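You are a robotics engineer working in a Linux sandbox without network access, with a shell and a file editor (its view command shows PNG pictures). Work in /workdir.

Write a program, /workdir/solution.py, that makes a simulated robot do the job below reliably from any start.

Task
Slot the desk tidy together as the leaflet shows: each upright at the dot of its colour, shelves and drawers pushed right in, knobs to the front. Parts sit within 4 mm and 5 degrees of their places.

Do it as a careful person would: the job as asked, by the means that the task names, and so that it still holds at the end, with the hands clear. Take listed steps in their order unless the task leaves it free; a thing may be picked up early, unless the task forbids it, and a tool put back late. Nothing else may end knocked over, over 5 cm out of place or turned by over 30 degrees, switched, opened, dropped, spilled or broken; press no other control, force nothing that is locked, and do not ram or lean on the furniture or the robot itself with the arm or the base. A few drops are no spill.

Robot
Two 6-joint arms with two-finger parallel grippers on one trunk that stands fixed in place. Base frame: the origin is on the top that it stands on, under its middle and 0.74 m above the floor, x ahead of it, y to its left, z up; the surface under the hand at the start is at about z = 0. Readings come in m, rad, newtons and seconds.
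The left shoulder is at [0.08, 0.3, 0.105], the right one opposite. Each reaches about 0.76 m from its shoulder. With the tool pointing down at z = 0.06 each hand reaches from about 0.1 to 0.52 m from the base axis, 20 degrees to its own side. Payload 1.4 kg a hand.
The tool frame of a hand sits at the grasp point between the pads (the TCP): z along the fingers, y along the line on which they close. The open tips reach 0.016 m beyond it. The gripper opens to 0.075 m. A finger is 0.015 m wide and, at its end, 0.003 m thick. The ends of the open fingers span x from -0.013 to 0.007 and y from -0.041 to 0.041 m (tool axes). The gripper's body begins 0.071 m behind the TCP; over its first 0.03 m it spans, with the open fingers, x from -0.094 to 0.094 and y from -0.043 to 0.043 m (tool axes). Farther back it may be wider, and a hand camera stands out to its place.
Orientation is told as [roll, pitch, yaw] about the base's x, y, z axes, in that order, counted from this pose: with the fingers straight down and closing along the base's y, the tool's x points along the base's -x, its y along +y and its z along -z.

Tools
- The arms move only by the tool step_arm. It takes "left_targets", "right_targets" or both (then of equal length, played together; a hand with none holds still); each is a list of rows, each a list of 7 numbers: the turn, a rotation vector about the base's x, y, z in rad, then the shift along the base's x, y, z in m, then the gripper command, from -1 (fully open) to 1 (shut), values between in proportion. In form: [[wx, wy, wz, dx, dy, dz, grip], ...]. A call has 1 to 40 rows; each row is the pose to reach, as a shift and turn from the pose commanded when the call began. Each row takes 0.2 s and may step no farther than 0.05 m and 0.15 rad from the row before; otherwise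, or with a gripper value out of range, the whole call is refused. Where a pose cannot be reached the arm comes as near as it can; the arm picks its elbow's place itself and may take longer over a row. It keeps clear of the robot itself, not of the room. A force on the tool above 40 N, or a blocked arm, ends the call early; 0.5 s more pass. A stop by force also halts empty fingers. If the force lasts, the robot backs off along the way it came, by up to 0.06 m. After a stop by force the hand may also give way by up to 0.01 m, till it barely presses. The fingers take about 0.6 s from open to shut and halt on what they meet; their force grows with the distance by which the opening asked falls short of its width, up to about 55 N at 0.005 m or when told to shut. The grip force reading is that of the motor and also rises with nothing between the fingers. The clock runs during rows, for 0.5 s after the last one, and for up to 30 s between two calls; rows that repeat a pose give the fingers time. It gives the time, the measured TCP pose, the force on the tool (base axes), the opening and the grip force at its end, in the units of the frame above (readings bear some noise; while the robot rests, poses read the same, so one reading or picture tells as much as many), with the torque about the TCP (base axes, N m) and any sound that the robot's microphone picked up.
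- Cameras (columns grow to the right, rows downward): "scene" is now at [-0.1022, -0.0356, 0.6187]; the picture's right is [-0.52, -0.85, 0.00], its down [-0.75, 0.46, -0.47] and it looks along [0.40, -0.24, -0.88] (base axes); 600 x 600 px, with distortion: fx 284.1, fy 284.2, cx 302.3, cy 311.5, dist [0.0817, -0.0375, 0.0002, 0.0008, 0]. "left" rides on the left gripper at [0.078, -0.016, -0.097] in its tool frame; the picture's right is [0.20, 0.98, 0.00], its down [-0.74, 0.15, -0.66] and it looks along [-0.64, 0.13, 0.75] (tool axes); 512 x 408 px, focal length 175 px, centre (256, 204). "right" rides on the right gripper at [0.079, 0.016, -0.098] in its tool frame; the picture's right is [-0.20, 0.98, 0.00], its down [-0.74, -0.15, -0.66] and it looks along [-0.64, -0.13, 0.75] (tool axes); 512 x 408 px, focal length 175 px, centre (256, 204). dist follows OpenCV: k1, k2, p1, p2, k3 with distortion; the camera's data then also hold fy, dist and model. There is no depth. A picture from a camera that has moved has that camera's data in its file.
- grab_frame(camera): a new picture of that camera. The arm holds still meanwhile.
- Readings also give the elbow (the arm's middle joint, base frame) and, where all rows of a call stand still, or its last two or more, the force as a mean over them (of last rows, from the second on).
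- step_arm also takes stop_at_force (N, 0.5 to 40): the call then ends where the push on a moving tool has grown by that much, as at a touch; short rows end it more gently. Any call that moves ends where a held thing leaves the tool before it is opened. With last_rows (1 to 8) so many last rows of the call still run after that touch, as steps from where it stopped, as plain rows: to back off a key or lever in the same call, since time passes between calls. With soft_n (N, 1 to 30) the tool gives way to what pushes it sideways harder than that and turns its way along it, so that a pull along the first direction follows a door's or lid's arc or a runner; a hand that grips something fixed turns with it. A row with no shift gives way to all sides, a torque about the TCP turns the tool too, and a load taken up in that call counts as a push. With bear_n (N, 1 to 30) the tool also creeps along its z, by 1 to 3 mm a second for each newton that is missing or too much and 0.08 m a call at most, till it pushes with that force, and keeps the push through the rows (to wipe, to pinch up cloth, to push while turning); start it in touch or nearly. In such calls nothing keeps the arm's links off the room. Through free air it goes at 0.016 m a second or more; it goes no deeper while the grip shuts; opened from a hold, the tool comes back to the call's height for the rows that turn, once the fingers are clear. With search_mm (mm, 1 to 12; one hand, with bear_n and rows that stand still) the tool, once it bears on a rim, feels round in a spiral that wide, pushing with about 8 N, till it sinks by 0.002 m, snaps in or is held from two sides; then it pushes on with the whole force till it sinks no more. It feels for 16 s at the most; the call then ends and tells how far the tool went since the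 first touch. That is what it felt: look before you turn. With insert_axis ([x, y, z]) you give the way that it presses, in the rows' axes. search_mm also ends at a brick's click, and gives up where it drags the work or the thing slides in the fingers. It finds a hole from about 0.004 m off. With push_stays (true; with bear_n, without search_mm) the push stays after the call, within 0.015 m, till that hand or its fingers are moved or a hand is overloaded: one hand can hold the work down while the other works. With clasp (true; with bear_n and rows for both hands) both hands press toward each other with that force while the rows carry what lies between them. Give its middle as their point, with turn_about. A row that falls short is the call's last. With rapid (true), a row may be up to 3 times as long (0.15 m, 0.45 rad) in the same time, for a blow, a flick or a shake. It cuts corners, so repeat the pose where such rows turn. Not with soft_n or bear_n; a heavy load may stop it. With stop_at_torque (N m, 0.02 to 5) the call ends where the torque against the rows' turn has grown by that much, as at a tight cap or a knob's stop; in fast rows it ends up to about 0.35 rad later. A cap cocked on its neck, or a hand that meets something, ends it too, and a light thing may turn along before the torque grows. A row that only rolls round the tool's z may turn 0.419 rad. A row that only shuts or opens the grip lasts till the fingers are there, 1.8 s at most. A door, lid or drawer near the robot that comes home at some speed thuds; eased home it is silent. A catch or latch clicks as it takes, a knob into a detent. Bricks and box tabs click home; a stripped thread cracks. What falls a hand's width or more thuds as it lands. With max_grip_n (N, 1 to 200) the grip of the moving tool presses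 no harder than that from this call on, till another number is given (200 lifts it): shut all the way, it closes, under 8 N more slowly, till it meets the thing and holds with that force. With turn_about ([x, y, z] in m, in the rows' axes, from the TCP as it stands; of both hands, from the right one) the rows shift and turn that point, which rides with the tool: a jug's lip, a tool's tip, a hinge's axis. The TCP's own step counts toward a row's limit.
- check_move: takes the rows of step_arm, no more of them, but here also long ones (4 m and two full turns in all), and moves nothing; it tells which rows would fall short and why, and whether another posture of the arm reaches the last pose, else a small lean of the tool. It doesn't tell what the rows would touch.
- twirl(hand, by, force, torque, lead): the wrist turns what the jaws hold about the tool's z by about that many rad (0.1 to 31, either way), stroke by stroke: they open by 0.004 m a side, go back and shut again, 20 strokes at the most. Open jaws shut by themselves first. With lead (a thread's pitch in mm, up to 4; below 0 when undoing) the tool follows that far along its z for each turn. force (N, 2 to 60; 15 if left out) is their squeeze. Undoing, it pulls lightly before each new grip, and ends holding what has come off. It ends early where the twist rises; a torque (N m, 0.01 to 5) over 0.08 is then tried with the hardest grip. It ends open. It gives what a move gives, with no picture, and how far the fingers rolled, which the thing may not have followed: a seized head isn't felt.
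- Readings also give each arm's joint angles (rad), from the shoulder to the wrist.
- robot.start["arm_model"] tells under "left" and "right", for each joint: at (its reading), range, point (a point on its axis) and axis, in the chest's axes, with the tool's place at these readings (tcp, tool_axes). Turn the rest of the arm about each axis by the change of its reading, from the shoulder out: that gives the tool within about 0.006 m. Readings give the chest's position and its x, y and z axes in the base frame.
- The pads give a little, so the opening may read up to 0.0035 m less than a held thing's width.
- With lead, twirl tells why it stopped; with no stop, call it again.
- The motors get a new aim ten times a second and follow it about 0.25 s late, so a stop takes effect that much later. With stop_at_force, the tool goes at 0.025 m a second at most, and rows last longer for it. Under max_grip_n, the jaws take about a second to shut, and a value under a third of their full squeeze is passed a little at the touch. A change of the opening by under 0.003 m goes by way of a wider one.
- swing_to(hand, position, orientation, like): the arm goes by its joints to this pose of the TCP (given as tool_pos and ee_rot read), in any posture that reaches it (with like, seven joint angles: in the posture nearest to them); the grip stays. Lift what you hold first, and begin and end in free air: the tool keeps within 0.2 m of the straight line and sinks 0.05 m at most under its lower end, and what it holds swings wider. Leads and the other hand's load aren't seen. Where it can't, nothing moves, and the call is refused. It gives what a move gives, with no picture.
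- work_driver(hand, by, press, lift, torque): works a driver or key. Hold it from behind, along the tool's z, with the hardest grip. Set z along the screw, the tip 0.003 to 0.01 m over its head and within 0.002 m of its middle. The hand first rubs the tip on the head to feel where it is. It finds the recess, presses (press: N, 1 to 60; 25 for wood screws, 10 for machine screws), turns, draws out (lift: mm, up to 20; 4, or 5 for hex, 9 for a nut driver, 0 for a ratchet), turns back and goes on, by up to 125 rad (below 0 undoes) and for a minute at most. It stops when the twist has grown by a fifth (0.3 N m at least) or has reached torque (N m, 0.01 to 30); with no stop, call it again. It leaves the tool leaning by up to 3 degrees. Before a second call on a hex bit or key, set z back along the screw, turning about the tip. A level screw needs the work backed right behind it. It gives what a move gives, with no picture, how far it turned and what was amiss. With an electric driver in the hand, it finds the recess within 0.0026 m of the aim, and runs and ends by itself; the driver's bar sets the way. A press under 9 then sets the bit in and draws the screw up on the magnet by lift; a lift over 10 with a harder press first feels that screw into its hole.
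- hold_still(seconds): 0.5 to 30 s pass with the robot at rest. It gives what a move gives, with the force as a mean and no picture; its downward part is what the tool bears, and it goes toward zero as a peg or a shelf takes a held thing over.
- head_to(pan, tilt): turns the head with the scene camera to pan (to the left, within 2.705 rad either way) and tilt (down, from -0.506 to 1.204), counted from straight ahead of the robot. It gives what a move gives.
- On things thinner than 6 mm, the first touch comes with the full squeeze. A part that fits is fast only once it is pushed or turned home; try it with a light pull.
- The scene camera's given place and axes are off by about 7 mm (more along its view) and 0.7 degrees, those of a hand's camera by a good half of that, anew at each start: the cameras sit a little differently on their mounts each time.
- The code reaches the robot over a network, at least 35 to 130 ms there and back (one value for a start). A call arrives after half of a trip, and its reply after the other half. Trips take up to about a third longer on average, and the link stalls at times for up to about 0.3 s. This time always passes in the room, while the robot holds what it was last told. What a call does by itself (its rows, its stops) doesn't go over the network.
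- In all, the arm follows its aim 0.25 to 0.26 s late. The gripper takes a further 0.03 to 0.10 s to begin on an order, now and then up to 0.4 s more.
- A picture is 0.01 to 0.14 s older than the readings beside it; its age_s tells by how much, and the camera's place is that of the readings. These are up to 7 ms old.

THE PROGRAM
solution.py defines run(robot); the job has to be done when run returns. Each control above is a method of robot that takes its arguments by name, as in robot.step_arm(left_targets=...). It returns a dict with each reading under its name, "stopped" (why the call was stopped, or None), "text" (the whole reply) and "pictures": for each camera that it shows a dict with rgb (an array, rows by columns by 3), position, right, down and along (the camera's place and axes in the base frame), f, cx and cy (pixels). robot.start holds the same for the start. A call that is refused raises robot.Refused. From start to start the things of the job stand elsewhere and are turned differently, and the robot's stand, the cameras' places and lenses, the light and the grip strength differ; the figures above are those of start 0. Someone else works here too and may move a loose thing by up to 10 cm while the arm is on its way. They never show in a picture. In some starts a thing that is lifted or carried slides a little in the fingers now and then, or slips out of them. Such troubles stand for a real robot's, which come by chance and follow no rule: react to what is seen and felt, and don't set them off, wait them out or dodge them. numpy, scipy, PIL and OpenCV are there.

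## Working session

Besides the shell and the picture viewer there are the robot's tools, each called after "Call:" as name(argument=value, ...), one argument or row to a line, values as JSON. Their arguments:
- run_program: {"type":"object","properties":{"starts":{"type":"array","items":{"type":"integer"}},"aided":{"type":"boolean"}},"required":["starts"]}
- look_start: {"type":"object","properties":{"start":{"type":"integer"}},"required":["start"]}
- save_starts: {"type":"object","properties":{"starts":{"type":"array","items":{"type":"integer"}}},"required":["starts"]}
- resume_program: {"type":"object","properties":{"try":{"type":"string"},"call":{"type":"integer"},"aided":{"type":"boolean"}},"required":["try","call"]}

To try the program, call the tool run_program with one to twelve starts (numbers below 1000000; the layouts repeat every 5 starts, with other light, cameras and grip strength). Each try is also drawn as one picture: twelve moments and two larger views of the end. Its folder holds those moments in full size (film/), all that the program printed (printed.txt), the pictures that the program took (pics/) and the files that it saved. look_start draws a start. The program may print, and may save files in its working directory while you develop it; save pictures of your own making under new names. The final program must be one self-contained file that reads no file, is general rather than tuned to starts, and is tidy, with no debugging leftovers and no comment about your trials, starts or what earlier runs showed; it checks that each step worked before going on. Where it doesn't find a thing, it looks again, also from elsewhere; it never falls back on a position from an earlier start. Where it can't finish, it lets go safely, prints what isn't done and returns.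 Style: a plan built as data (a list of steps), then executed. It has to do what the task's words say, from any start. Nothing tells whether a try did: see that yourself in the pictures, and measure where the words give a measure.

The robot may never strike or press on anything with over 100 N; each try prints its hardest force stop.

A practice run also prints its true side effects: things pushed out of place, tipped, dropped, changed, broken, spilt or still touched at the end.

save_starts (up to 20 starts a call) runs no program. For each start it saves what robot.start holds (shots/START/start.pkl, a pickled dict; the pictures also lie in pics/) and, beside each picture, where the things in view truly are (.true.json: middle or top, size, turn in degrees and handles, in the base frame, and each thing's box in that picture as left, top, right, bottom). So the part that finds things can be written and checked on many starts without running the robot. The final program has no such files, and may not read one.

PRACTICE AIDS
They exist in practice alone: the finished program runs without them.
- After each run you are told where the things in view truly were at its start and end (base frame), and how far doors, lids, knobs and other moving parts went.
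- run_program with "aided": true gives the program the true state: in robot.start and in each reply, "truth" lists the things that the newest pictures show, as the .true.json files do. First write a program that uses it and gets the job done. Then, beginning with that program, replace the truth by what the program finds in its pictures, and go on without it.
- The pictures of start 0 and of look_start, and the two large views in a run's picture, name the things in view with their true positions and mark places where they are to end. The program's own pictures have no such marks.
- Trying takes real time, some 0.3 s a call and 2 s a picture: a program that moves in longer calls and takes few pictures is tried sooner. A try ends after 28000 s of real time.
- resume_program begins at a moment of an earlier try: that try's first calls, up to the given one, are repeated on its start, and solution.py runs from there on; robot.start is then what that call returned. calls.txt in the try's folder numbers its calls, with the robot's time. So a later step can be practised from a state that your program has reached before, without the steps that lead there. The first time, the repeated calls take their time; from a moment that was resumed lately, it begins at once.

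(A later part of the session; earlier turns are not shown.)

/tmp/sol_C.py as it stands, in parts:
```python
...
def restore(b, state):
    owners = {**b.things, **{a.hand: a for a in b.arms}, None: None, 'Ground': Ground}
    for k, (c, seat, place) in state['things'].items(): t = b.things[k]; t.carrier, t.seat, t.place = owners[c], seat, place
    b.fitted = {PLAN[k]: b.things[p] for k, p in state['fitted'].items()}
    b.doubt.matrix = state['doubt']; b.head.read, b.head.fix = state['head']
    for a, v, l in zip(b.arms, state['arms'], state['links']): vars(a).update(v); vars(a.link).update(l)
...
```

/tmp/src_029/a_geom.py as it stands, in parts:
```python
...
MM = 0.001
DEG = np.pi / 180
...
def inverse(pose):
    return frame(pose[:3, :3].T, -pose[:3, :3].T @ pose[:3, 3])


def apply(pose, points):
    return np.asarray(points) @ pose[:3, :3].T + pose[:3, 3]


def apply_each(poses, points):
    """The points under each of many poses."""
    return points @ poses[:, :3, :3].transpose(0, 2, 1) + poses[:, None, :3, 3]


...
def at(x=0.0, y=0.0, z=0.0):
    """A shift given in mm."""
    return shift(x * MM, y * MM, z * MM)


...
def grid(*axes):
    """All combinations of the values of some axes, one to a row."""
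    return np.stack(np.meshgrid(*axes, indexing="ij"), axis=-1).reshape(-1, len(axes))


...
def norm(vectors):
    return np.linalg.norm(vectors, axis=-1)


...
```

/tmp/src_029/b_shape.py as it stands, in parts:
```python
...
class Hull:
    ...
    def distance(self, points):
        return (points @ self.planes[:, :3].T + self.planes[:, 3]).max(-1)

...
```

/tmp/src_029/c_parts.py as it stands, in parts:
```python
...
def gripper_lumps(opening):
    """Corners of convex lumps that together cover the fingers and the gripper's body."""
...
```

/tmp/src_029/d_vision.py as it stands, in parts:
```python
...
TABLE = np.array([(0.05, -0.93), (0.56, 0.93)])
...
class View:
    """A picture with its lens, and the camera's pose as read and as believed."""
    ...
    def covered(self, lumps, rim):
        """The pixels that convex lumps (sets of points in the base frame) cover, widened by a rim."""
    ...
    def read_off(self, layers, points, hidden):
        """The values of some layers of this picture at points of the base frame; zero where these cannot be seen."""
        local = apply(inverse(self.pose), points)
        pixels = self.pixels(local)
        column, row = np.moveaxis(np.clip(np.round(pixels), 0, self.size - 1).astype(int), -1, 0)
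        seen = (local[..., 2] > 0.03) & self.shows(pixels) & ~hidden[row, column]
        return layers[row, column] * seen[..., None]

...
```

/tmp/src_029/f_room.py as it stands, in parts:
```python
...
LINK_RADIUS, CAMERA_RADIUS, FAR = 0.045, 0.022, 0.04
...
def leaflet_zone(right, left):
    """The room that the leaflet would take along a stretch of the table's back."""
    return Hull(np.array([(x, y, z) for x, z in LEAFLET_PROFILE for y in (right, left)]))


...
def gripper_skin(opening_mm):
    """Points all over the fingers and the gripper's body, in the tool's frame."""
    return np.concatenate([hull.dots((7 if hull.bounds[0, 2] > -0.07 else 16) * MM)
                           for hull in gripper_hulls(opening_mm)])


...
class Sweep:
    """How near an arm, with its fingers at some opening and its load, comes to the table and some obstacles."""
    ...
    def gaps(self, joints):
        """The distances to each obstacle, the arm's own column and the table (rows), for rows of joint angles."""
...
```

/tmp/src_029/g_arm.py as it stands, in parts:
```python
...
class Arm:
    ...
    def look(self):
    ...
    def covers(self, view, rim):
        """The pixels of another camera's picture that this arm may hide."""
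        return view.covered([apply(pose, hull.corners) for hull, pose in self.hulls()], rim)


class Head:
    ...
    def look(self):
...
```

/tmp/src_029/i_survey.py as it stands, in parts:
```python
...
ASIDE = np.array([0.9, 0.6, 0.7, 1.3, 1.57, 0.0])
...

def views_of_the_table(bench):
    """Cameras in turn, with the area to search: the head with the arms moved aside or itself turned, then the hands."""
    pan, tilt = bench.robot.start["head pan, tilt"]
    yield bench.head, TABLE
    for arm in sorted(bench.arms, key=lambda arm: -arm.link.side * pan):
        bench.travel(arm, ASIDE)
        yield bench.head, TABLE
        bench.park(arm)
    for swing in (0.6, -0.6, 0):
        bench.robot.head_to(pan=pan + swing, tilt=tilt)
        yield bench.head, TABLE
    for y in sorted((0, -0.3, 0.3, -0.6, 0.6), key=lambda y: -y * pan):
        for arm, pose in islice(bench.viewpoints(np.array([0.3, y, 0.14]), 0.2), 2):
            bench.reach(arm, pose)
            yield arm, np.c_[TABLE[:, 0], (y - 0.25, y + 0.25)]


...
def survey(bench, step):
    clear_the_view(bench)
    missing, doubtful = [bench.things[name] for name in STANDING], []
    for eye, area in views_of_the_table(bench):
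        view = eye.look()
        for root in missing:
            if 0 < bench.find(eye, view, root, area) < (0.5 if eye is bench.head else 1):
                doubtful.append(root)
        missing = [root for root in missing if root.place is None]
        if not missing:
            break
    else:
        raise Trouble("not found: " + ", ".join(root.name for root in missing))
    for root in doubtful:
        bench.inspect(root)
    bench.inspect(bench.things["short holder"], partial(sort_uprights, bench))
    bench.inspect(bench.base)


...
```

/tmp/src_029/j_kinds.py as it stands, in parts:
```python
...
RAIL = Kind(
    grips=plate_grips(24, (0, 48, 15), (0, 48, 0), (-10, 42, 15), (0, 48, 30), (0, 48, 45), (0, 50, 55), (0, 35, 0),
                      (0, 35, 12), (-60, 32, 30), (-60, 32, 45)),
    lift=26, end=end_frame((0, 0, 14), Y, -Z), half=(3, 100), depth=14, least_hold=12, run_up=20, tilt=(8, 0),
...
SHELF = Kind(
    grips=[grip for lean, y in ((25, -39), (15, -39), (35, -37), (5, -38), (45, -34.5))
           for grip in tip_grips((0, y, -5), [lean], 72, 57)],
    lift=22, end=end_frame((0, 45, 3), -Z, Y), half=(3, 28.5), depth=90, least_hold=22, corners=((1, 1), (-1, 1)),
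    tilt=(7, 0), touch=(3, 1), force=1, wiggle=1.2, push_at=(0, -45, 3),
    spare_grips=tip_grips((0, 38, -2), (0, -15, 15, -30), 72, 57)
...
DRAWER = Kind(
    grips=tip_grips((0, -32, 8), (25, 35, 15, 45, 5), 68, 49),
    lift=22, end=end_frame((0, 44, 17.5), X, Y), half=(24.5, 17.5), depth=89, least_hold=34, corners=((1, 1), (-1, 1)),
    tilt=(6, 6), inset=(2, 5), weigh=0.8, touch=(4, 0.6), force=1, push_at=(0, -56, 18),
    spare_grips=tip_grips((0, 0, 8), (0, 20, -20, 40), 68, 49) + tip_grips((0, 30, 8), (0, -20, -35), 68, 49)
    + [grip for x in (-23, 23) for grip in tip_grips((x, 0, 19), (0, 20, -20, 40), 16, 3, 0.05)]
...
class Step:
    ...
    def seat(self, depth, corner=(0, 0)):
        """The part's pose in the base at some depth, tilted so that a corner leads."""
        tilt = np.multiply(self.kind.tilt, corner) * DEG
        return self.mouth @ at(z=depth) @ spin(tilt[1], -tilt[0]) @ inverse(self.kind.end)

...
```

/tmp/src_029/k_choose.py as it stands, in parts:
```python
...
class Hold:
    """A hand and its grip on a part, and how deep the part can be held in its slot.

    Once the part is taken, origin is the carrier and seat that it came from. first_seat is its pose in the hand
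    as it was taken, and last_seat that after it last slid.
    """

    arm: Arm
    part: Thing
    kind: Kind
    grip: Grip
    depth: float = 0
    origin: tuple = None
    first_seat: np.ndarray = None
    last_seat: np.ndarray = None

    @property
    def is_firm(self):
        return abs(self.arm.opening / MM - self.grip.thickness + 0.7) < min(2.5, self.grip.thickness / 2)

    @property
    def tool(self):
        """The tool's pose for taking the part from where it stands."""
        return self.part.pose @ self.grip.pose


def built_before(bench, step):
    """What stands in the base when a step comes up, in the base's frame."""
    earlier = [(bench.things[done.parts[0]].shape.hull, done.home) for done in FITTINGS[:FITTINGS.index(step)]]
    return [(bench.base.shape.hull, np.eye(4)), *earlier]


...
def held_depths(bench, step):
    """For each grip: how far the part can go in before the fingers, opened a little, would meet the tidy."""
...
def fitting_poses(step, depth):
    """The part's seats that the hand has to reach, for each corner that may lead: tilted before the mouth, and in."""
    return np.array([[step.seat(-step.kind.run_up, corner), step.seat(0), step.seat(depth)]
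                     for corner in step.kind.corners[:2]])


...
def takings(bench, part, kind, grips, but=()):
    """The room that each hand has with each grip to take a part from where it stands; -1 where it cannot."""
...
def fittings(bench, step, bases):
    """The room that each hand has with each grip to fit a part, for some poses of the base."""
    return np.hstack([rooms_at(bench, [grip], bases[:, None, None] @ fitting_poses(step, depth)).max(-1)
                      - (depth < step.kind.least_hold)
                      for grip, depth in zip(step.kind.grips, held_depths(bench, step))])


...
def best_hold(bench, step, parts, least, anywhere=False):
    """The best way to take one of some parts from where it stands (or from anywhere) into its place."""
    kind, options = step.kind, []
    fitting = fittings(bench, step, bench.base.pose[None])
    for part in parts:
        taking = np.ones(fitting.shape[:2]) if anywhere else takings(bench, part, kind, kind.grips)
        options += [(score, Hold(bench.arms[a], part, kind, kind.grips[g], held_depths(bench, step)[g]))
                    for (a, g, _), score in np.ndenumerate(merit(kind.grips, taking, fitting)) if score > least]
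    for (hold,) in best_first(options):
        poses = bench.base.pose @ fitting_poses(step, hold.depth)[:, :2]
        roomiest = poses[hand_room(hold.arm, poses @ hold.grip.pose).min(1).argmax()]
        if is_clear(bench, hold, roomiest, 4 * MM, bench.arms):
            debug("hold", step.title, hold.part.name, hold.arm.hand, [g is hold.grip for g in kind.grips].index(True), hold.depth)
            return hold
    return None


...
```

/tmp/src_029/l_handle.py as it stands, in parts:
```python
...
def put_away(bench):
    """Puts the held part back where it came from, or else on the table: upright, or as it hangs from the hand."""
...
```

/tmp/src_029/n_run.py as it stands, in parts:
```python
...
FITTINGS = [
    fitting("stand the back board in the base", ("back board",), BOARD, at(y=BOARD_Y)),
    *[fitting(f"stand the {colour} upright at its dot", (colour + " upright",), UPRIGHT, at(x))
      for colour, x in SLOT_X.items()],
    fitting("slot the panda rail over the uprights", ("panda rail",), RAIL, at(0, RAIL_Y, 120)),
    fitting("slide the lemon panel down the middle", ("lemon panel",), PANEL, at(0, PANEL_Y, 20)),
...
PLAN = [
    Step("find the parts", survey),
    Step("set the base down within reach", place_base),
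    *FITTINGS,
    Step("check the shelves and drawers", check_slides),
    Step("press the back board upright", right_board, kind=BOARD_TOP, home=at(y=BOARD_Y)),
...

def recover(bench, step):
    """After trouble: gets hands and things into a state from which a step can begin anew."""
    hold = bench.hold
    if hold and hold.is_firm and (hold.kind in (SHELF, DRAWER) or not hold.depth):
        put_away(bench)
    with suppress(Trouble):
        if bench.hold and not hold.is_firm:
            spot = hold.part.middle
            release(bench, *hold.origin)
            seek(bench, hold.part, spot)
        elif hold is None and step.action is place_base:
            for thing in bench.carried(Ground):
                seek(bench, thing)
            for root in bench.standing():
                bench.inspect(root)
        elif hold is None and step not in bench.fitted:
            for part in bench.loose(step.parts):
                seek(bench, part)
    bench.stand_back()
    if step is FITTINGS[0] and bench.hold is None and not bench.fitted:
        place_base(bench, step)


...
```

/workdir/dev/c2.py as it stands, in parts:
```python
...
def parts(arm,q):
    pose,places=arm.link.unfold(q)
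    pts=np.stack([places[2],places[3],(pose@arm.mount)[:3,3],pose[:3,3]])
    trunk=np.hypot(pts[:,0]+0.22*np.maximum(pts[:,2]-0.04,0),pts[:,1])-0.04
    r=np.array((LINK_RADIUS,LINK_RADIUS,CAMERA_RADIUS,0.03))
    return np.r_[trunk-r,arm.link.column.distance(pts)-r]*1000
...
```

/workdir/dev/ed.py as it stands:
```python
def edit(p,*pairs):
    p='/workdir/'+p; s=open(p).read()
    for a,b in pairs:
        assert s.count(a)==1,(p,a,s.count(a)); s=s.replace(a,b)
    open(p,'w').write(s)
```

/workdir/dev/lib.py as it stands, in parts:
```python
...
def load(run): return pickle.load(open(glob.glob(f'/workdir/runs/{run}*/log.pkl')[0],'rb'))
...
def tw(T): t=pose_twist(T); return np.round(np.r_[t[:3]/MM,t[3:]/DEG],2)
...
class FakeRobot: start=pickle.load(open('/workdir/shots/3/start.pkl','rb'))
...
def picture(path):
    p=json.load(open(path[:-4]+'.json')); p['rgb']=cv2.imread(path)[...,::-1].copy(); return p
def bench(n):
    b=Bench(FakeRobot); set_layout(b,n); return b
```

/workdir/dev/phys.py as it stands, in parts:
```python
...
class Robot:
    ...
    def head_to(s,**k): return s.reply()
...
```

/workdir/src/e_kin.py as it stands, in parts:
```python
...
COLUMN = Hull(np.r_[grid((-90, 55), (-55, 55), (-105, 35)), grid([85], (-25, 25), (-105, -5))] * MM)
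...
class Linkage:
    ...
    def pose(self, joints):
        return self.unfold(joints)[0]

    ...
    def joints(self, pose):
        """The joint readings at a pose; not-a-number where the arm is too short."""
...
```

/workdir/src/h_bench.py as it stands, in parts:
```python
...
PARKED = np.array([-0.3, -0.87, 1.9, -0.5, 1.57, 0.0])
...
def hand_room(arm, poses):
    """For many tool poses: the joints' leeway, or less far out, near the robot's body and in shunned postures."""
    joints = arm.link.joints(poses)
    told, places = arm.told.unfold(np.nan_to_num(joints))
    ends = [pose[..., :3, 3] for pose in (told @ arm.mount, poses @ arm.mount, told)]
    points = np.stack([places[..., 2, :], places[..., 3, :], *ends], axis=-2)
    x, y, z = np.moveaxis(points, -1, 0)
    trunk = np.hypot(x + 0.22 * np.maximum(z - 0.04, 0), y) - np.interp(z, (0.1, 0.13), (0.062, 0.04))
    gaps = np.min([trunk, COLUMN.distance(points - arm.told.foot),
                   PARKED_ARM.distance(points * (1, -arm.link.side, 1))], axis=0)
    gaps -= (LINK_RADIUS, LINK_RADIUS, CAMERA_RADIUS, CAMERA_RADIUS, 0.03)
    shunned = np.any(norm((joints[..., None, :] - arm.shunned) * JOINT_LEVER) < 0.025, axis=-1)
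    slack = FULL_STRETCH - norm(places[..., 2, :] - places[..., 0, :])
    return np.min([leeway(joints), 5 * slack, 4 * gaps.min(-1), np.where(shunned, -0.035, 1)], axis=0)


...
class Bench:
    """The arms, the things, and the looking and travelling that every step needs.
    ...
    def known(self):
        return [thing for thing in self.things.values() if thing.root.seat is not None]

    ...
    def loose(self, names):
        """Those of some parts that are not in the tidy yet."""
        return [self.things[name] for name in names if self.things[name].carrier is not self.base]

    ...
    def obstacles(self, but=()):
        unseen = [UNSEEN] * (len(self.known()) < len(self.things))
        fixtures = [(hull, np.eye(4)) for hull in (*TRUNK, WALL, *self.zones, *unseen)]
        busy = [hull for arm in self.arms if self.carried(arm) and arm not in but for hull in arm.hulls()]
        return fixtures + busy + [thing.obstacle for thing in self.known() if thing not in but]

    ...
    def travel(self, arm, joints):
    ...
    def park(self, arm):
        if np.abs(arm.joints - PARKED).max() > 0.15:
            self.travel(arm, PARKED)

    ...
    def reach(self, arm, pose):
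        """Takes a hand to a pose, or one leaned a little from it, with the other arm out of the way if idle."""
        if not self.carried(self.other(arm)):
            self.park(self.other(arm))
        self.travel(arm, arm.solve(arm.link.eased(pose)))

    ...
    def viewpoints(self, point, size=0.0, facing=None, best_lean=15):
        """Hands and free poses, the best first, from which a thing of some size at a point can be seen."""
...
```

```bash
cd /workdir/dev; cat > j1.py <<'EOF'
STUB=1
exec(open('/workdir/dev/lib.py').read())
_d=debug; debug=lambda *a: None
run,n=sys.argv[1],int(sys.argv[2])
b=Bench(FakeRobot); restore(b,pickle.load(open(glob.glob(f'/workdir/runs/{run}*/state{n}.pkl')[0],'rb')))
b.zones=[leaflet_zone(-0.65,-0.13)]
for a in b.arms: a.joints=PARKED.copy()
step=PLAN[n]; k=step.kind; print(step.title, tw(b.base.pose), [a.link.offsets/DEG for a in b.arms],[len(a.shunned) for a in b.arms])
print('fit',fittings(b,step,b.base.pose[None])[...,0], held_depths(b,step))
part=b.loose(step.parts)[0]
print('take',takings(b,part,k,[*k.grips,*k.spare_grips]))
names=[t.name for t in b.known()]
for a in b.arms:
  for g,grip in enumerate(k.grips):
    hold=Hold(a,part,k,grip,held_depths(b,step)[g])
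    poses=b.base.pose@fitting_poses(step,hold.depth)[:,:2]
    r=hand_room(a,poses@grip.pose); P=poses[r.min(1).argmax()]
    if r.min(1).max()>-0.1:
        obs=b.obstacles([part,*b.arms]); G=Sweep(a,obs,grip.opening*MM).gaps(a.link.joints(P@grip.pose)).min(1)
        lab=['fix']*(len(obs)-len(b.known())+1)+[t.name for t in b.known() if t is not part]+['column','table']
        print(a.hand,g,r.min(1).round(2),[(lab[i],round(G[i]*1000)) for i in np.argsort(G)[:3]], a.link.joints(P@grip.pose)[0])
EOF
python3 j1.py 030_start150 13; python3 j1.py 030_start165 13;  python3 j1.py 030_start165 14
```

```text
push in the mint drawer [ 329.84 -383.2    -1.23   -0.19    0.06 -156.84] [array([-0.26,  1.47, -0.62, -7.4 , -6.76,  3.73]), array([ 0.86, -0.19, -0.05,  0.53, -1.25, -3.37])] [0, 2]
fit [[-1.   -1.   -2.   -1.   -2.  ]
 [ 0.17  0.1  -0.82 -0.15 -0.82]] [40, 58, 16, 68, -1]
take [[-1.   -1.   -1.   -1.   -1.   -1.   -1.   -1.   -1.   -1.   -1.   -1.   -1.   -1.   -1.   -1.   -1.   -1.   -1.   -1.   -1.   -1.   -1.   -1.   -1.   -1.  ]
 [ 0.45  0.6   0.3   0.75  0.15 -1.    0.27 -1.    0.59 -1.   -1.   -1.    0.01  0.33 -1.    0.66 -1.    0.17 -1.    0.48 -1.    0.07  0.28 -1.   -1.   -1.  ]]
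left 3 [0.   0.05] [('shelf rest', 10), ('table', 10), ('fix', 40)] [ 1.26  0.87  1.16  0.34  1.68 -0.08]
right 0 [0.13 0.17] [('column', 3), ('table', 18), ('shelf 1', 30)] [ 0.48 -0.33  2.47  1.11  2.12  1.85]
right 1 [ 0.1  -0.04] [('column', -7), ('table', 17), ('shelf rest', 28)] [ 0.71 -0.39  2.56  1.15  2.29  1.91]
right 2 [0.14 0.18] [('column', 7), ('blue upright', 12), ('green upright', 13)] [ 0.28 -0.4   2.48  1.05  1.96  1.62]
right 4 [0.14 0.18] [('green upright', -2), ('blue upright', 1), ('shelf 1', 6)] [ 0.08 -0.4   2.48  1.01  1.78  1.42]
push in the mint drawer [ 326.26 -368.32   -0.07   -0.11    0.07 -172.78] [array([0.17, 0.54, 0.63, 0.49, 1.53, 2.13]), array([-0.31, -0.47, -0.34,  0.99, -1.09, -2.99])] [0, 0]
fit [[-1.   -1.   -2.    0.06 -2.  ]
 [ 0.04 -0.17 -0.76 -0.38 -0.75]] [40, 58, 16, 68, -1]
take [[-1.   -1.   -1.   -1.   -1.   -1.   -1.   -1.   -1.   -1.   -1.   -1.   -1.   -1.   -1.   -1.   -1.   -1.   -1.   -1.   -1.   -1.   -1.   -1.   -1.   -1.  ]
 [ 0.44  0.58  0.29  0.73  0.14 -1.    0.26 -1.    0.58 -1.   -1.   -1.   -0.02  0.32 -1.    0.65 -1.    0.16 -1.    0.47 -1.    0.07  0.27 -1.   -1.   -1.  ]]
left 1 [0.12 0.14] [('shelf rest', 18), ('table', 18), ('fix', 40)] [ 1.19  0.76  1.24  0.43  1.31 -0.32]
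left 3 [0.14 0.18] [('shelf rest', -5), ('table', 11), ('fix', 40)] [ 1.17  0.66  1.53  0.07  1.25 -0.29]
right 0 [ 0.04 -0.14] [('table', 19), ('shelf 1', 31), ('blue upright', 32)] [ 0.58 -0.17  2.36  1.16  2.09  2.02]
right 2 [0.24 0.05] [('blue upright', 12), ('green upright', 12), ('shelf 1', 18)] [ 0.42 -0.26  2.39  1.09  1.95  1.82]
right 4 [0.25 0.22] [('green upright', -2), ('blue upright', 1), ('shelf 1', 6)] [ 0.24 -0.3   2.41  1.03  1.78  1.63]
push in the purple drawer [ 324.7  -370.1    -4.41   -1.08    0.07 -172.11] [array([0.33, 0.64, 0.81, 0.62, 1.44, 1.95]), array([-0.35, -0.5 , -0.36,  0.87, -1.07, -2.73])] [0, 0]
fit [[-1.   -1.   -1.   -0.06 -2.  ]
 [ 0.07 -0.14  0.24 -0.35 -0.74]] [56, 64, 46, 68, 32]
take [[-1.   -1.   -1.   -1.   -1.   -1.   -1.   -1.   -1.   -1.   -1.   -1.   -1.   -1.   -1.   -1.   -1.   -1.   -1.   -1.   -1.   -1.   -1.   -1.   -1.   -1.  ]
 [ 0.01  0.14 -1.    0.26 -1.   -1.   -1.   -1.    0.14 -1.   -1.   -1.   -1.   -1.   -1.    0.22 -1.   -1.   -1.    0.02 -1.   -1.   -1.   -1.   -1.   -1.  ]]
left 1 [0.08 0.08] [('fix', 40), ('fix', 40), ('fix', 40)] [ 1.25  0.71  1.18  0.51  1.49 -0.07]
left 3 [0.13 0.17] [('shelf rest', 35), ('fix', 40), ('fix', 40)] [ 1.17  0.61  1.44  0.2   1.26 -0.26]
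right 0 [ 0.07 -0.1 ] [('column', 39), ('fix', 40), ('fix', 40)] [ 0.57 -0.23  2.23  1.34  2.09  1.99]
right 2 [0.24 0.08] [('shelf 1', 35), ('blue upright', 38), ('green upright', 39)] [ 0.4  -0.3   2.25  1.26  1.95  1.78]
right 4 [0.25 0.26] [('blue upright', 25), ('green upright', 25), ('shelf 1', 26)] [ 0.22 -0.27  2.23  1.23  1.78  1.8 ]
```

```bash
cd /workdir; for n in 0 6 2 3 4; do echo "NEW $n: $(grep -E ' hold |gripped' /tmp/s$n.txt | grep -B1 gripped | grep ' hold ' | awk '{print $(NF-2), $(NF-1)}' | tr '\n' ';')"; done; for d in runs/028_* runs/026_* runs/025_* runs/030_*; do [ -f $d/debug.txt ] && echo "$d $(grep 'base pose' $d/debug.txt | tail -1 | sed 's/.*base pose \[//; s/\].*//' | awk '{print $1,$2,$6}'): $(grep -E ' hold |gripped' $d/debug.txt | grep -B1 gripped | grep ' hold ' | awk '{print substr($(NF-2),1,1) $(NF-1)}' | tr '\n' ' ')"; done
```

```text
NEW 0: right 0;right 7;right 2;right 0;right 0;right 0;right 7;right 5;right 0;right 1;right 1;right 3;right 3;right 0;right 0;right 0;
NEW 6: right 0;left 2;right 5;right 3;right 2;right 2;left 4;left 2;left 1;left 1;left 1;left 3;left 3;right 0;right 0;right 0;right 0;
NEW 2: right 2;left 0;left 4;right 4;left 3;right 2;left 6;left 12;left 0;left 0;left 0;left 0;left 0;left 0;left 0;right 0;right 0;right 2;
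NEW 3: right 0;left 0;right 5;right 4;right 3;right 2;left 6;left 12;left 0;left 0;left 0;left 0;left 0;left 0;left 0;right 0;right 0;right 0;
NEW 4: right 0;left 2;right 2;right 0;right 3;right 3;left 6;left 0;right 1;right 1;right 1;right 1;right 0;right 0;right 0;right 0;right 0;right 0;
runs/028_start100 325. 249.74 0.: r0 r3 l6 r5 r4 r4 r5 l6 l0 r0 l1 r4 r4 r0 r1 r3 
runs/028_start62 355. 93.17 -75.: r2 l2 l4 r3 r2 r2 l6 l4 l0 l1 l1 l0 l0 r0 r0 r0 r0 r2 
runs/028_start63 385. 95.74 -90.: r0 l0 r5 r4 r3 r2 l6 l12 l0 l0 l0 l0 l0 l0 l0 r0 r0 r0 
runs/028_start64 370. -30.19 -90.: r0 l4 r2 r0 r0 r0 l6 l0 l0 l0 l0 l0 l0 r0 r0 l0 l0 r0 r0 
runs/028_start91 295. 153.42 0.: r0 l2 r5 r2 r3 r3 l4 l4 r0 r0 r0 r0 r0 r0 r0 r0 r0 r0 
runs/028_start96 295. 150.09 0.: r2 r0 l2 r5 r2 r3 r3 l4 l4 r0 r0 r0 r0 r0 r0 r0 r0 r0 r0 
runs/026_start0 310. 230.67 -22.5: r1 r1 l6 r5 r5 r4 r4 l6 l4 r2 r0 l1 r0 r0 r2 r2 r2 r1 r1 r0 r1 r1 
runs/026_start11 295. 111.37 -60.: r0 r5 r3 r2 r0 l12 l4 l12 
runs/026_start2 340. 105.05 -67.5: r0 r0 l2 l4 r3 r2 r2 l4 l4 l0 l0 l0 l0 l0 l0 l0 r0 r0 r0 r0 r0 r0 r0 r0 
runs/026_start20 325. -368.36 -172.5: r0 r0 r7 r2 r0 r0 r0 r5 r1 r0 r1 r1 r1 r3 r3 r3 r3 r0 r0 r0 r0 r0 r2 r2 r2 
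runs/026_start3 325. 158.25 -37.5: r0 r5 l0 l0 r3 l0 l0 r3 r4 r4 r2 r5 r5 
runs/026_start4 340. 75.49 -75.: r0 r0 l0 r3 r2 r4 r0 l6 l0 l0 l1 l0 l0 l0 l0 l0 r0 r0 r0 r0 r0 r0 r0 
runs/026_start6 310. 109.07 -60.: r0 r0 l2 r5 r2 r2 r0 l4 l4 l1 l1 l1 l1 l1 l1 l0 l0 l1 l1 l1 r0 r0 l1 r0 r0 r0 r0 r0 
runs/026_start7 340. 102.14 -67.5: r0 r0 l2 l4 r3 r2 r2 l4 l4 l0 l0 l0 l0 l0 l1 l0 l0 l0 r1 r1 r1 r0 r0 r0 r2 r0 
runs/026_start8 325. 161.04 -37.5: r0 r0 l2 r4 r3 r3 r3 l4 l2 l1 r0 r0 l1 l1 l1 l3 l3 l3 r0 r0 r0 r0 r0 r0 r0 r0 
runs/026_start9 370. -27.74 -90.: r0 r3 r0 r0 r0 l12 
runs/025_start0 325. 199.51 -37.5: r1 
runs/025_start2 340. 106.1 -67.5: r0 
runs/025_start3 325. 159.56 -37.5: r0 l2 r5 r3 r3 r3 l4 l6 l6 l6 l2 l2 l2 l2 l1 l1 l1 l1 l1 r0 r0 r0 r0 r0 r0 r0 r0 r0 
runs/025_start4 325. 80.79 -75.: r0 l0 r3 r2 r4 r0 l6 l14 l0 r1 r7 l1 r0 r0 
runs/025_start6 295. 150.59 0.: r0 
runs/025_start7 340. 104.29 -67.5: r0 l2 l4 r3 r2 r2 l4 l0 l4 
runs/025_start8 325. 160.77 -37.5: r0 l2 r5 r3 r3 r3 l4 
runs/025_start9 370. -25.74 -90.: l0 l12 r2 r0 r0 r0 l6 l10 l8 l8 l0 
runs/030_start135 310. 215.68 -30.: r0 r0 l10 r5 r5 r4 r4 l10 
runs/030_start145 325. -371.42 -172.5: r0 r7 r2 r2 r0 r0 r5 r1 r0 r1 r1 r3 r3 r0 r0 r0 
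runs/030_start150 325. -380.33 -157.5: r1 r5 r0 r2 r0 r0 r7 r1 r0 r1 r1 r1 r1 r1 r0 
runs/030_start155 : 
runs/030_start160 : 
runs/030_start165 325. -367.61 -172.5: r2 r7 r3 r2 r0 r0 r5 r1 r1 r1 r1 r3 r3 r0 r0 r2 r2 
runs/030_start90 325. -371.33 -172.5: r0 r7 r2 r2 r0 r0 r5 r1 r1 r1 r1 r3 r3 r0 r0 r2 r2 
```

```bash
cd /workdir; sed -n '/^def gripper_lumps/,/^def finger_lines/p' src/c_parts.py; sed -n '/^def rail_shape/,/^def panel_shape/p' src/c_parts.py; cat dev/stub.py | head -120
```

```text
def gripper_lumps(opening):
    """Corners of convex lumps that together cover the fingers and the gripper's body."""
    cuts = [(-6, 0, 3, 16), (-30, 1, 7.6, -12), (-66, 3, 25, -50), (-90, 4, 25.5, -68)]
    lumps = []
    for side in (-1, 1):
        rings = [[(x, side * (y + opening / MM / 2), z) for x in (6, back) for y in (inner, outer)]
                 for back, inner, outer, z in cuts]
        lumps += [lower + upper for lower, upper in zip(rings, rings[1:])]
    lumps.append([(x, y, z) for x in (6, -94) for y in (-48, 48) for z in (-63, -100)])
    lumps.append([(x, y, z) for x in (-14, -74) for y in (-30, 30) for z in (-100, -165)])
    return np.array(lumps) * MM
def rail_shape():
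    notch = [(-7.2, 0), (-4.8, 5), (-4.8, 14), (4.8, 14), (4.8, 5), (7.2, 0)]
    outline = [(SLOT_X[colour] + x, z) for colour in ("green", "blue") for x, z in notch]
    outline += [(111, 0), (111, 34), (105, 40)]
    outline += [(26 * np.cos(a), 41 + 26 * np.sin(a)) for a in np.linspace(-0.04, 1.4, 6)]
    ears = [spot(circle(x, 52.8, 4.8), 1, -3, "black") for x in (-15.2, 15.2)]
    return Shape([Prism(mirrored(outline), 1, -3, 3)], ears)


def panel_shape():
"""kinematic stand-in: python3 stub.py START"""
import sys,pickle,time,os
import types
mod=types.ModuleType('sol'); sys.modules['sol']=mod; g=mod.__dict__; g['STUB']=1
exec(compile(open(os.environ.get('SOL','/workdir/solution.py')).read(),'/workdir/solution.py','exec'),g); globals().update({k:v for k,v in g.items() if not k.startswith('__')})
BAND=np.array([6,15,15,14,12,12])*1e-3
class Robot:
    class Refused(Exception): pass
    def __init__(s,n):
        s.start=pickle.load(open(f'/workdir/shots/{n}/start.pkl','rb')); s.r=dict(s.start); s.t=0
        s.pose={h:frame(Rotation.from_euler('xyz',s.r[h+'_ee_rot']).as_matrix()@TOOL_DOWN,s.r[h+'_tool_pos']) for h in HANDS}
        s.q={h:Linkage(h).joints(s.pose[h]) for h in HANDS}
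        s.mount={h:inverse(s.pose[h])@View(s.start['pictures'][h]).read for h in HANDS}
        s.thick={h:0 for h in HANDS}; s.looks=0; s.w={}; s.calls=0
    def step_arm(s,**k):
        s.calls+=1
        for h in HANDS:
            if h+'_targets' not in k: continue
            rows=np.array(k[h+'_targets']); assert len(rows)<=40 and np.isfinite(rows).all()
            P=s.pose[h]; prev=P
            for r in rows:
                Q=frame(turn(r[:3])@P[:3,:3],P[:3,3]+r[3:6]); d=pose_twist(inverse(prev)@Q); prev=Q
                assert norm(d[:3])<=.05 and norm(d[3:])<=.15,d
                c=Linkage(h).joints(Q); assert np.isfinite(c).all(); BAND=Linkage(h).friction(c)*1.05; s.q[h]=np.clip(s.q[h],c-BAND,c+BAND)
            s.pose[h]=Q; Q=Linkage(h).pose(s.q[h]); s.t+=.2*len(rows)+.6
            w=(1-r[6])/2*.075
            if w==0 and s.w.setdefault(h,.075)>0:
                s.thick[h]=0; Q0=Q; Q=B[0].arms[HANDS.index(h)].link.pose(s.q[h])
                for t in B[0].known():
                    y=np.arange(-s.w[h]/2,s.w[h]/2,.0002); ins=t.shape.contains(apply(inverse(t.pose)@Q,np.c_[0*y,y,0*y+(.0125 if t.name=='base' else .009)]))
                    if 'upright' in t.name and s.w[h]<.06: ins=t.shape.hull.distance(apply(inverse(t.pose)@Q,np.c_[0*y,y,0*y+.009]))<0
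                    if 'shelf' in t.name and t.name!='shelf rest': ins=np.any([t.shape.contains(apply(inverse(t.pose)@Q,np.c_[0*y,y,0*y+z])) for z in (.006,.009,.013)],0)
                    if not ins.any() and t.name!='base': ins=np.any([t.shape.contains(apply(inverse(t.pose)@Q,np.c_[0*y+x,y,0*y+z])) for z in (.011,.013,.0155) for x in (-.004,0,.004)],0)
                    if ins.any() and t.name not in ('long holder','short holder','shelf rest'): s.thick[h]=max(s.thick[h],np.ptp(y[ins])-.0005)
            if g.get('LOST',[0])[0]: s.thick[h]=0
            Q=Linkage(h).pose(s.q[h]); s.w[h]=w; s.r.update({h+'_tool_pos':Q[:3,3].tolist(),h+'_ee_rot':Rotation.from_matrix(Q[:3,:3]@TOOL_DOWN).as_euler('xyz').tolist(),h+'_opening':w if w else s.thick[h],'t':s.t})
        return dict(s.r)
    def grab_frame(s,camera):
        s.looks+=1
        p=dict(s.start['pictures'][camera])
        if camera!='scene':
            C=Linkage(camera).pose(s.q[camera])@s.mount[camera]; p.update(position=C[:3,3],right=C[:3,0],down=C[:3,1],along=C[:3,2])
        return {'pictures':{camera:p}}
    def __getattr__(s,k): return lambda **kw: dict(s.r)
class FakeFit(Fit):
    def __init__(s,view,bodies,twists,others=(),reach=10,traced=None):
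        s.amounts=np.zeros(twists.shape[1]); s.motion=np.eye(4); s.quality=.9; s.count=300; s.doubt=twists@twists.T*1e-2
g['Fit']=FakeFit; g['mark_votes']=lambda *a: 0
N=int(sys.argv[1]); B=[]
rng=np.random.default_rng(int(sys.argv[2]) if len(sys.argv)>2 else 0); DY=float(sys.argv[3]) if len(sys.argv)>3 else 0
def random_layout(dy):
    L={k:np.array(v,float) for k,v in LAYOUTS.items()}; kit=g['_kit'](); out={}
    for v in L.values(): v[0,1]+=.4
    cols=[Linkage(h).column for h in HANDS]+[(h,np.eye(4)) for h in TRUNK]
    def free(k,P,m):
        pts=apply(P,kit[k].shape.hull.dots(.01))[None]
        return gaps_to(cols+[(kit[j].shape.hull,p) for j,p in out.items() if j!=k],pts).min()>m and pts[0,:,0].max()<.53
    for k,v in L.items():
        lo,hi=v[:,:2].min(0)-.012,v[:,:2].max(0)+.012
        for _ in range(999):
            x,y=rng.uniform(lo,hi); P=on_table(x,y+dy,rng.uniform(-122,-55)*DEG)
            if free(k,P,.015): break
        out[k]=P
    if rng.random()<.5:
        k=rng.choice(['base','pink drawer','mint drawer','purple drawer'])
        for _ in range(99):
            a=rng.uniform(0,6.28); d=rng.uniform(.04,.1); P=shift(d*np.cos(a),d*np.sin(a))@out[k]
            if free(k,P,.005): out[k]=P; print('moved',k); break
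    print('layout',dy,{k:tw(p)[[0,1,5]].round().tolist() for k,p in out.items()}); return out
RANDOM=random_layout(DY) if 'RND' in os.environ else None
def locate(self,view,root,area,tilt):
    if RANDOM and not B:
        for a in self.arms: a.link.correct(np.r_[rng.normal(size=6)*(.5,.5,.6,2.3,1.5,2.7),0,0,0])
    B[:]=[self]
    if RANDOM: return RANDOM[root.name],.9
    x,y,w=LAYOUTS[root.name][N%5]; e=rng.normal(size=3)*(len(sys.argv)>2)
    return on_table(x+e[0]*.006,y+DY+e[1]*.006,(w+e[2]*6)*DEG)@shift(y=0.006*('drawer' in root.name)),0.9
Bench.locate=locate
def sort_uprights(b,v):
    for c,x in (('green',-57),('red',-19),('blue',19),('yellow',57)): b.things[c+' upright'].seat=at(x)
    return True
def enter(t):
    t.hold.arm.settle(t.tool(t.values(u=0,v=0,skew=0,tilt=0,w=0))); t.hold.arm.settle(t.tool(t.values(u=0,v=0,skew=0,tilt=0,w=t.hold.depth))); return True
Tuck.enter=enter
g['depth_in_picture']=lambda b,v,st:(.9,st.kind.depth if st.kind is PANEL else st.depth_of(b.fitted[st].seat))
g['likely_bearing']=lambda v,G,t:np.zeros(t.shape[1]); g['leaflet_zones']=lambda v:[leaflet_zone(-1,1)]; g['sort_uprights']=sort_uprights; g['keep']=lambda *a:None; g['save_log']=lambda:None
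def fake_lie(views,body,others,lumps,area,steadiness):
    b=B[0]; part=[t for t in b.things.values() if t.shape is body[0]][0]; c=part.middle
    flats={'upright':[Y*1.57,-Y*1.57,0*X],'rail':[X*1.57,-X*1.57],'panel':[X*1.57,-X*1.57],'board':[0*X],'drawer':[Y*1.57,-X*1.57,Y*3.14,0*X]}.get(part.name.split()[-1],[0*X]); flat=flats[rng.integers(len(flats))]
    for _ in range(3000):
        P=spin(z=rng.uniform(0,6.28) if flat.any() else heading(body[1]))@spin(*flat)@shift(*-part.shape.middle); P=shift(*c[:2]+rng.normal(size=2)*.08,-apply(P,part.shape.hull.corners)[:,2].min())@P
        if gaps_round(b,P[None],part.shape.hull.dots(.01),[part])[0]>0.02 and apply(P,part.shape.middle)[0]>.16: break
    return .9,P
g['likely_lie']=fake_lie
_refit=Bench.refit; Bench.refit=lambda s,v,p,sp,q: q!=0.6 and _refit(s,v,p,sp,q)
if 'STOP' in os.environ:
    del g['PLAN'][2:]; g['attempt']=lambda b,s:s.action(b,s)
t=time.time(); r=Robot(N); g['run'](r); print('cpu',time.time()-t,'sim',r.t,'looks',r.looks,'calls',r.calls)
```

```bash
cd /workdir/dev; cat > j2.py <<'EOF'
STUB=1
exec(open('/workdir/dev/lib.py').read())
debug=lambda *a: None
b=bench(3)
cams=np.array([(78,-16,-97),(78,16,-97)])*MM
seen=set()
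for step in FITTINGS:
    k=step.kind; part=b.things[step.parts[0]]; D=held_depths(b,step)
    print(step.title[:28].ljust(28),end=' ')
    for g,grip in enumerate(k.grips):
        own=part.shape.hull.distance(apply(grip.pose,cams)).min()
        tidy=min(h.distance(apply(inverse(P)@step.seat(max(D[g],0))@grip.pose,cams)).min() for h,P in built_before(b,step))
        if min(own,tidy)<0.04: print(f'[{g}: own {own*1000:.0f} tidy {tidy*1000:.0f} d{D[g]}]',end=' ')
    print()
EOF
python3 j2.py; cd ..; for d in runs/0[12][0-9]_*; do [ -f $d/debug.txt ] && grep -E ' hold |gripped|== tuck|TROUBLE|STEP' $d/debug.txt | awk -v d=$d '/STEP/{if(h!="")print s,h,n,tr; s=$3; h="";n=0;tr=0} / hold /{c=$(NF-1)} /== tuck/{if(h=="")h=c; n++} /TROUBLE/{tr++}'; done | awk '$1==7||$1==2||$1==8{k=$1" g"$2; c[k]++; n[k]+=$3; if($3>=4)b[k]++} END{for(k in c) print k, "runs",c[k],"mean tucks",n[k]/c[k],"bad",b[k]+0}' | sort -V
```

```text
stand the back board in the  [4: own 23 tidy 127 d14] [5: own 23 tidy 127 d14] [6: own 30 tidy 116 d14] [7: own 30 tidy 116 d14] [10: own 33 tidy 91 d14] [11: own 33 tidy 91 d14] 
stand the red upright at its 
stand the yellow upright at  
stand the green upright at i 
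stand the blue upright at it 
slot the panda rail over the [8: own 28 tidy 33 d14] [9: own 28 tidy 33 d14] [10: own 15 tidy 23 d14] [11: own 15 tidy 23 d14] 
slide the lemon panel down t [0: own 79 tidy 13 d76] [1: own 79 tidy 13 d76] [2: own 75 tidy 29 d84] [3: own 75 tidy 33 d80] [6: own 96 tidy 30 d42] [7: own 96 tidy 30 d42] [10: own 89 tidy 23 d54] [11: own 89 tidy 23 d54] 
push in the left shelf       
push in the lower right shel 
push in the upper right shel 
push in the pink drawer      
push in the mint drawer      
push in the purple drawer    
2 g0 runs 3 mean tucks 1.33333 bad 0
2 g2 runs 10 mean tucks 1 bad 0
2 g4 runs 1 mean tucks 1 bad 0
2 g6 runs 2 mean tucks 1 bad 0
2 g7 runs 1 mean tucks 1 bad 0
2 g12 runs 1 mean tucks 1 bad 0
2 g14 runs 42 mean tucks 1.42857 bad 2
7 g0 runs 1 mean tucks 1 bad 0
7 g4 runs 6 mean tucks 1 bad 0
7 g5 runs 1 mean tucks 1 bad 0
7 g6 runs 7 mean tucks 1.14286 bad 0
7 g8 runs 1 mean tucks 1 bad 0
7 g14 runs 37 mean tucks 1.21622 bad 0
8 g0 runs 3 mean tucks 1 bad 0
8 g1 runs 1 mean tucks 1 bad 0
8 g2 runs 2 mean tucks 1 bad 0
8 g4 runs 7 mean tucks 1.42857 bad 1
8 g7 runs 1 mean tucks 1 bad 0
8 g12 runs 1 mean tucks 1 bad 0
8 g56 runs 13 mean tucks 1 bad 0
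8 g76 runs 11 mean tucks 1.45455 bad 0
8 g84 runs 8 mean tucks 1.125 bad 0
```

```bash
cd /workdir/dev; cat > p_tmp.py <<'EOF'
from ed import edit
s=open('/workdir/src/i_survey.py').read()
a=s.index('def views_of_the_table'); z=s.index('def sort_uprights')
edit('src/i_survey.py',(s[a:z],'''def head_views(bench):
    """The head's pictures of the table: with each arm moved aside in turn, then with itself turned."""
    pan, tilt = bench.robot.start["head pan, tilt"]
    yield bench.head.look()
    for arm in sorted(bench.arms, key=lambda arm: -arm.link.side * pan):
        bench.travel(arm, ASIDE)
        yield bench.head.look()
        bench.park(arm)
    for swing in (0.6, -0.6, 0):
        bench.robot.head_to(pan=pan + swing, tilt=tilt)
        yield bench.head.look()


def in_plain_view(bench, view, spots, rim):
    """Which of some spots a picture shows, a rim of pixels clear of all known things."""
    hidden = view.blind | view.covered([thing.corners for thing in bench.known()], rim)
    return view.read_off(np.ones(hidden.shape + (1,), bool), spots, hidden)[:, 0]


def lookouts(bench, spots):
    """Hands and free poses over the table, each with the spots that it would show from near enough."""
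    views = {arm: arm.look() for arm in bench.arms}
    for point in grid((0.22, 0.42), np.linspace(-0.75, 0.75, 9), [0.14]):
        for arm, pose in islice(bench.viewpoints(point, 0.2, best_lean=0), 8):
            views[arm].pose = pose @ arm.mount
            yield arm, pose, in_plain_view(bench, views[arm], spots, 14) & (norm(spots - pose[:3, 3]) < 0.4)


def views_of_the_table(bench):
    """Cameras, their pictures and the area to search: the head, then the hands over what has been seen least."""
    spots = grid(*[np.arange(low, high, 0.025) for low, high in zip(*TABLE)], [0.02])
    wanted = np.ones(len(spots))
    for view in head_views(bench):
        yield bench.head, view, TABLE
        wanted[in_plain_view(bench, view, spots, 4)] = 0.03
    choices = list(lookouts(bench, spots))
    for _ in range(min(12, len(choices))):
        arm, pose, shown = choices.pop(np.argmax([wanted @ shown for _, _, shown in choices]))
        debug("lookout", arm.hand, tw(pose)[:3], round(wanted @ shown, 1), round(wanted.sum(), 1))
        bench.reach(arm, pose)
        yield arm, arm.look(), np.clip(pose[:2, 3] + [[-0.35], [0.35]], *TABLE)
        wanted[shown] *= 0.15


'''),
('''    for eye, area in views_of_the_table(bench):
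        view = eye.look()
''','''    for eye, view, area in views_of_the_table(bench):
'''))
edit('src/j_kinds.py',('''(0, 48, 45), (0, 50, 55), (0, 35, 0),
                      (0, 35, 12), (-60, 32, 30), (-60, 32, 45)),''','''(0, 48, 45), (0, 35, 0), (0, 35, 12),
                      (-60, 32, 30), (-60, 32, 45)),'''))
edit('src/k_choose.py',('''roomiest, 4 * MM, bench.arms)''','''roomiest, 4 * MM + least / 5, bench.arms)'''))
edit('src/h_bench.py',
('''    ends = [pose[..., :3, 3] for pose in (told @ arm.mount, poses @ arm.mount, told)]
''','''    parts = told @ arm.mount, poses @ arm.mount, told, told @ at(-75, -28, -82), told @ at(-75, 28, -82)
    ends = [pose[..., :3, 3] for pose in parts]
'''),
('''CAMERA_RADIUS, CAMERA_RADIUS, 0.03)''','''CAMERA_RADIUS, CAMERA_RADIUS, 0.03, 0.03, 0.03)'''))
edit('src/n_run.py',
('''def recover(bench, step):
    """After trouble: gets hands and things into a state from which a step can begin anew."""
    hold = bench.hold
    if hold and hold.is_firm and (hold.kind in (SHELF, DRAWER) or not hold.depth):
        put_away(bench)
''','''def recover(bench, step):
    """After trouble: gets hands and things into a state from which a step can begin anew.

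    A part that has to go back into a holder's slot stays in the hand for one more try.
    """
    hold = bench.hold
    if hold and hold.is_firm:
        hold.troubles += 1
        if hold.troubles > 1 or hold.kind in (SHELF, DRAWER) or not hold.depth:
            put_away(bench)
'''))
edit('src/k_choose.py',('''    last_seat: np.ndarray = None

''','''    last_seat: np.ndarray = None
    troubles: int = 0

'''))
EOF
python3 p_tmp.py; cat > j3.py <<'EOF'
STUB=1
exec(open('/workdir/dev/lib.py').read())
debug=lambda *a: None
b=Bench(FakeRobot); restore(b,pickle.load(open('/workdir/runs/030_start150/state13.pkl','rb')))
step=PLAN[13]; a=b.arms[1]
for g in (0,1,2):
    grip=DRAWER.grips[g]; P=(b.base.pose@fitting_poses(step,40)[:,:2]@grip.pose).reshape(-1,4,4)
    skin=gripper_skin(68); d=COLUMN.distance(apply_each(P,skin)-a.link.foot)
    print(g,d.min(1)*1000,skin[d.min(0).argmin()]*1000,hand_room(a,P))
EOF
python3 j3.py; python3 j1.py 030_start150 13
```

```text
0 [-7.75  2.71 12.65  2.71] [ -6.  -59.5 -68. ] [0.13 0.17 0.15 0.17]
1 [-7.29  2.83 12.55  2.83] [-18.   -59.42 -65.  ] [ 0.09  0.15 -0.04  0.15]
2 [-6.98  6.55 11.95  6.55] [  6.  -59.5 -68. ] [0.14 0.18 0.16 0.18]
push in the mint drawer [ 329.84 -383.2    -1.23   -0.19    0.06 -156.84] [array([-0.26,  1.47, -0.62, -7.4 , -6.76,  3.73]), array([ 0.86, -0.19, -0.05,  0.53, -1.25, -3.37])] [0, 2]
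fit [[-1.   -1.   -2.   -1.   -2.  ]
 [ 0.15  0.09 -0.84 -0.15 -0.84]] [40, 58, 16, 68, -1]
take [[-1.   -1.   -1.   -1.   -1.   -1.   -1.   -1.   -1.   -1.   -1.   -1.   -1.   -1.   -1.   -1.   -1.   -1.   -1.   -1.   -1.   -1.   -1.   -1.   -1.   -1.  ]
 [ 0.45  0.6   0.3   0.75  0.15 -1.    0.27 -1.    0.59 -1.   -1.   -1.    0.01  0.33 -1.    0.66 -1.    0.17 -1.    0.48 -1.    0.07  0.28 -1.   -1.   -1.  ]]
left 3 [0.   0.05] [('shelf rest', 10), ('table', 10), ('fix', 40)] [ 1.26  0.87  1.16  0.34  1.68 -0.08]
right 0 [0.13 0.15] [('column', 3), ('table', 18), ('shelf 1', 30)] [ 0.48 -0.33  2.47  1.11  2.12  1.85]
right 1 [ 0.09 -0.04] [('column', -7), ('table', 17), ('shelf rest', 28)] [ 0.71 -0.39  2.56  1.15  2.29  1.91]
right 2 [0.14 0.16] [('column', 7), ('blue upright', 12), ('green upright', 13)] [ 0.28 -0.4   2.48  1.05  1.96  1.62]
right 4 [0.14 0.16] [('green upright', -2), ('blue upright', 1), ('shelf 1', 6)] [ 0.08 -0.4   2.48  1.01  1.78  1.42]
```

```bash
cd /workdir/dev; cat > p_tmp.py <<'EOF'
from ed import edit
edit('src/h_bench.py',('''told @ at(-75, -28, -82), told @ at(-75, 28, -82)''','''told @ at(-15, -28, -75), told @ at(-15, 28, -75)'''))
EOF
python3 p_tmp.py; python3 j3.py; python3 j1.py 030_start165 13 | head -4; python3 j1.py 030_start165 14 | head -4
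cat > j4.py <<'EOF'
STUB=1
exec(open('/workdir/dev/lib.py').read())
debug=lambda *a: None
b=bench(0); purple=b.things['purple drawer']; P=purple.pose; purple.seat=purple.place=None
for a in b.arms:
    a.joints=PARKED.copy()
    def look(a=a):
        v=View(FakeRobot.start['pictures'][a.hand]); v.pose=a.camera; v.blind=v.covered(apply(a.pose,gripper_lumps(.075)),1); return v
    a.look=look
spots = grid(*[np.arange(low, high, 0.025) for low, high in zip(*TABLE)], [0.02]); wanted=np.ones(len(spots))
near=norm(spots[:,:2]-P[:2,3])<.04
for n,aside in (('010',None),('014',1),('021',0),('026',None),('028',None),('030',None)):
    v=View(picture(f'/workdir/runs/030_start155/pics/{n}_scene.png'))
    for i,a in enumerate(b.arms): a.joints=ASIDE.copy() if i==aside else PARKED.copy()
    v.blind=np.any([a.covers(v,4) for a in b.arms],axis=0); wanted[in_plain_view(b,v,spots,4)]=.03
print(wanted.sum(), wanted[near])
t=time.time(); choices=list(lookouts(b,spots)); print(len(choices),time.time()-t)
for _ in range(12):
    arm,pose,shown=choices.pop(np.argmax([wanted@s for _,_,s in choices]))
    print(arm.hand,tw(pose)[:3],pose[:3,2].round(2),round(wanted@shown,1),round(wanted.sum(),1),shown[near].mean()); wanted[shown]*=.15
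EOF
python3 j4.py
```

```text
0 [-7.75  2.71 12.65  2.71] [ -6.  -59.5 -68. ] [-0.02  0.04  0.06  0.04]
1 [-7.29  2.83 12.55  2.83] [-18.   -59.42 -65.  ] [-0.01  0.02 -0.04  0.02]
2 [-6.98  6.55 11.95  6.55] [  6.  -59.5 -68. ] [0.01 0.07 0.07 0.07]
push in the mint drawer [ 326.26 -368.32   -0.07   -0.11    0.07 -172.78] [array([0.17, 0.54, 0.63, 0.49, 1.53, 2.13]), array([-0.31, -0.47, -0.34,  0.99, -1.09, -2.99])] [0, 0]
fit [[-1.   -1.   -2.    0.06 -2.  ]
 [ 0.04 -0.17 -0.84 -0.38 -0.83]] [40, 58, 16, 68, -1]
take [[-1.   -1.   -1.   -1.   -1.   -1.   -1.   -1.   -1.   -1.   -1.   -1.   -1.   -1.   -1.   -1.   -1.   -1.   -1.   -1.   -1.   -1.   -1.   -1.   -1.   -1.  ]
push in the purple drawer [ 324.7  -370.1    -4.41   -1.08    0.07 -172.11] [array([0.33, 0.64, 0.81, 0.62, 1.44, 1.95]), array([-0.35, -0.5 , -0.36,  0.87, -1.07, -2.73])] [0, 0]
fit [[-1.   -1.   -1.   -0.06 -2.  ]
 [ 0.07 -0.14  0.2  -0.35 -0.74]] [56, 64, 46, 68, 32]
take [[-1.   -1.   -1.   -1.   -1.   -1.   -1.   -1.   -1.   -1.   -1.   -1.   -1.   -1.   -1.   -1.   -1.   -1.   -1.   -1.   -1.   -1.   -1.   -1.   -1.   -1.  ]
688.4200000000001 [1. 1. 1. 1. 1. 1. 1. 1.]
118 1.6771082878112793
left [220.05 562.15 220.62] [-0.08  0.49 -0.87] 174.0 688.4 0.0
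left [203.42 703.36 246.07] [ 0.24  0.67 -0.71] 52.9 540.5 0.0
right [204.56 140.47 246.07] [ 0.22  0.67 -0.71] 44.9 495.5 0.0
right [ 177.32 -724.93  246.07] [ 0.61 -0.36 -0.71] 43.2 457.4 1.0
left [ 222.4  -112.28  229.64] [-0.03 -0.87 -0.5 ] 35.3 420.6 0.0
left [295.26 724.98 259.64] [ 0.85  0.17 -0.5 ] 17.6 390.7 0.0
right [ 389.37 -336.12  246.07] [ 0.44 -0.56 -0.71] 14.6 375.7 0.125
left [209.4  545.12 255.26] [ 0.26  0.43 -0.87] 13.5 363.2 0.0
left [220.07   0.35 220.62] [-0.1  -0.49 -0.87] 10.3 351.8 0.0
right [ 345.51 -385.78  229.64] [ 0.86  0.12 -0.5 ] 8.5 343.0 0.0
right [210.42 -17.96 255.26] [ 0.24  0.44 -0.87] 7.4 335.8 0.0
left [ 204.56 -140.47  246.07] [ 0.22 -0.67 -0.71] 5.9 329.5 0.0
```

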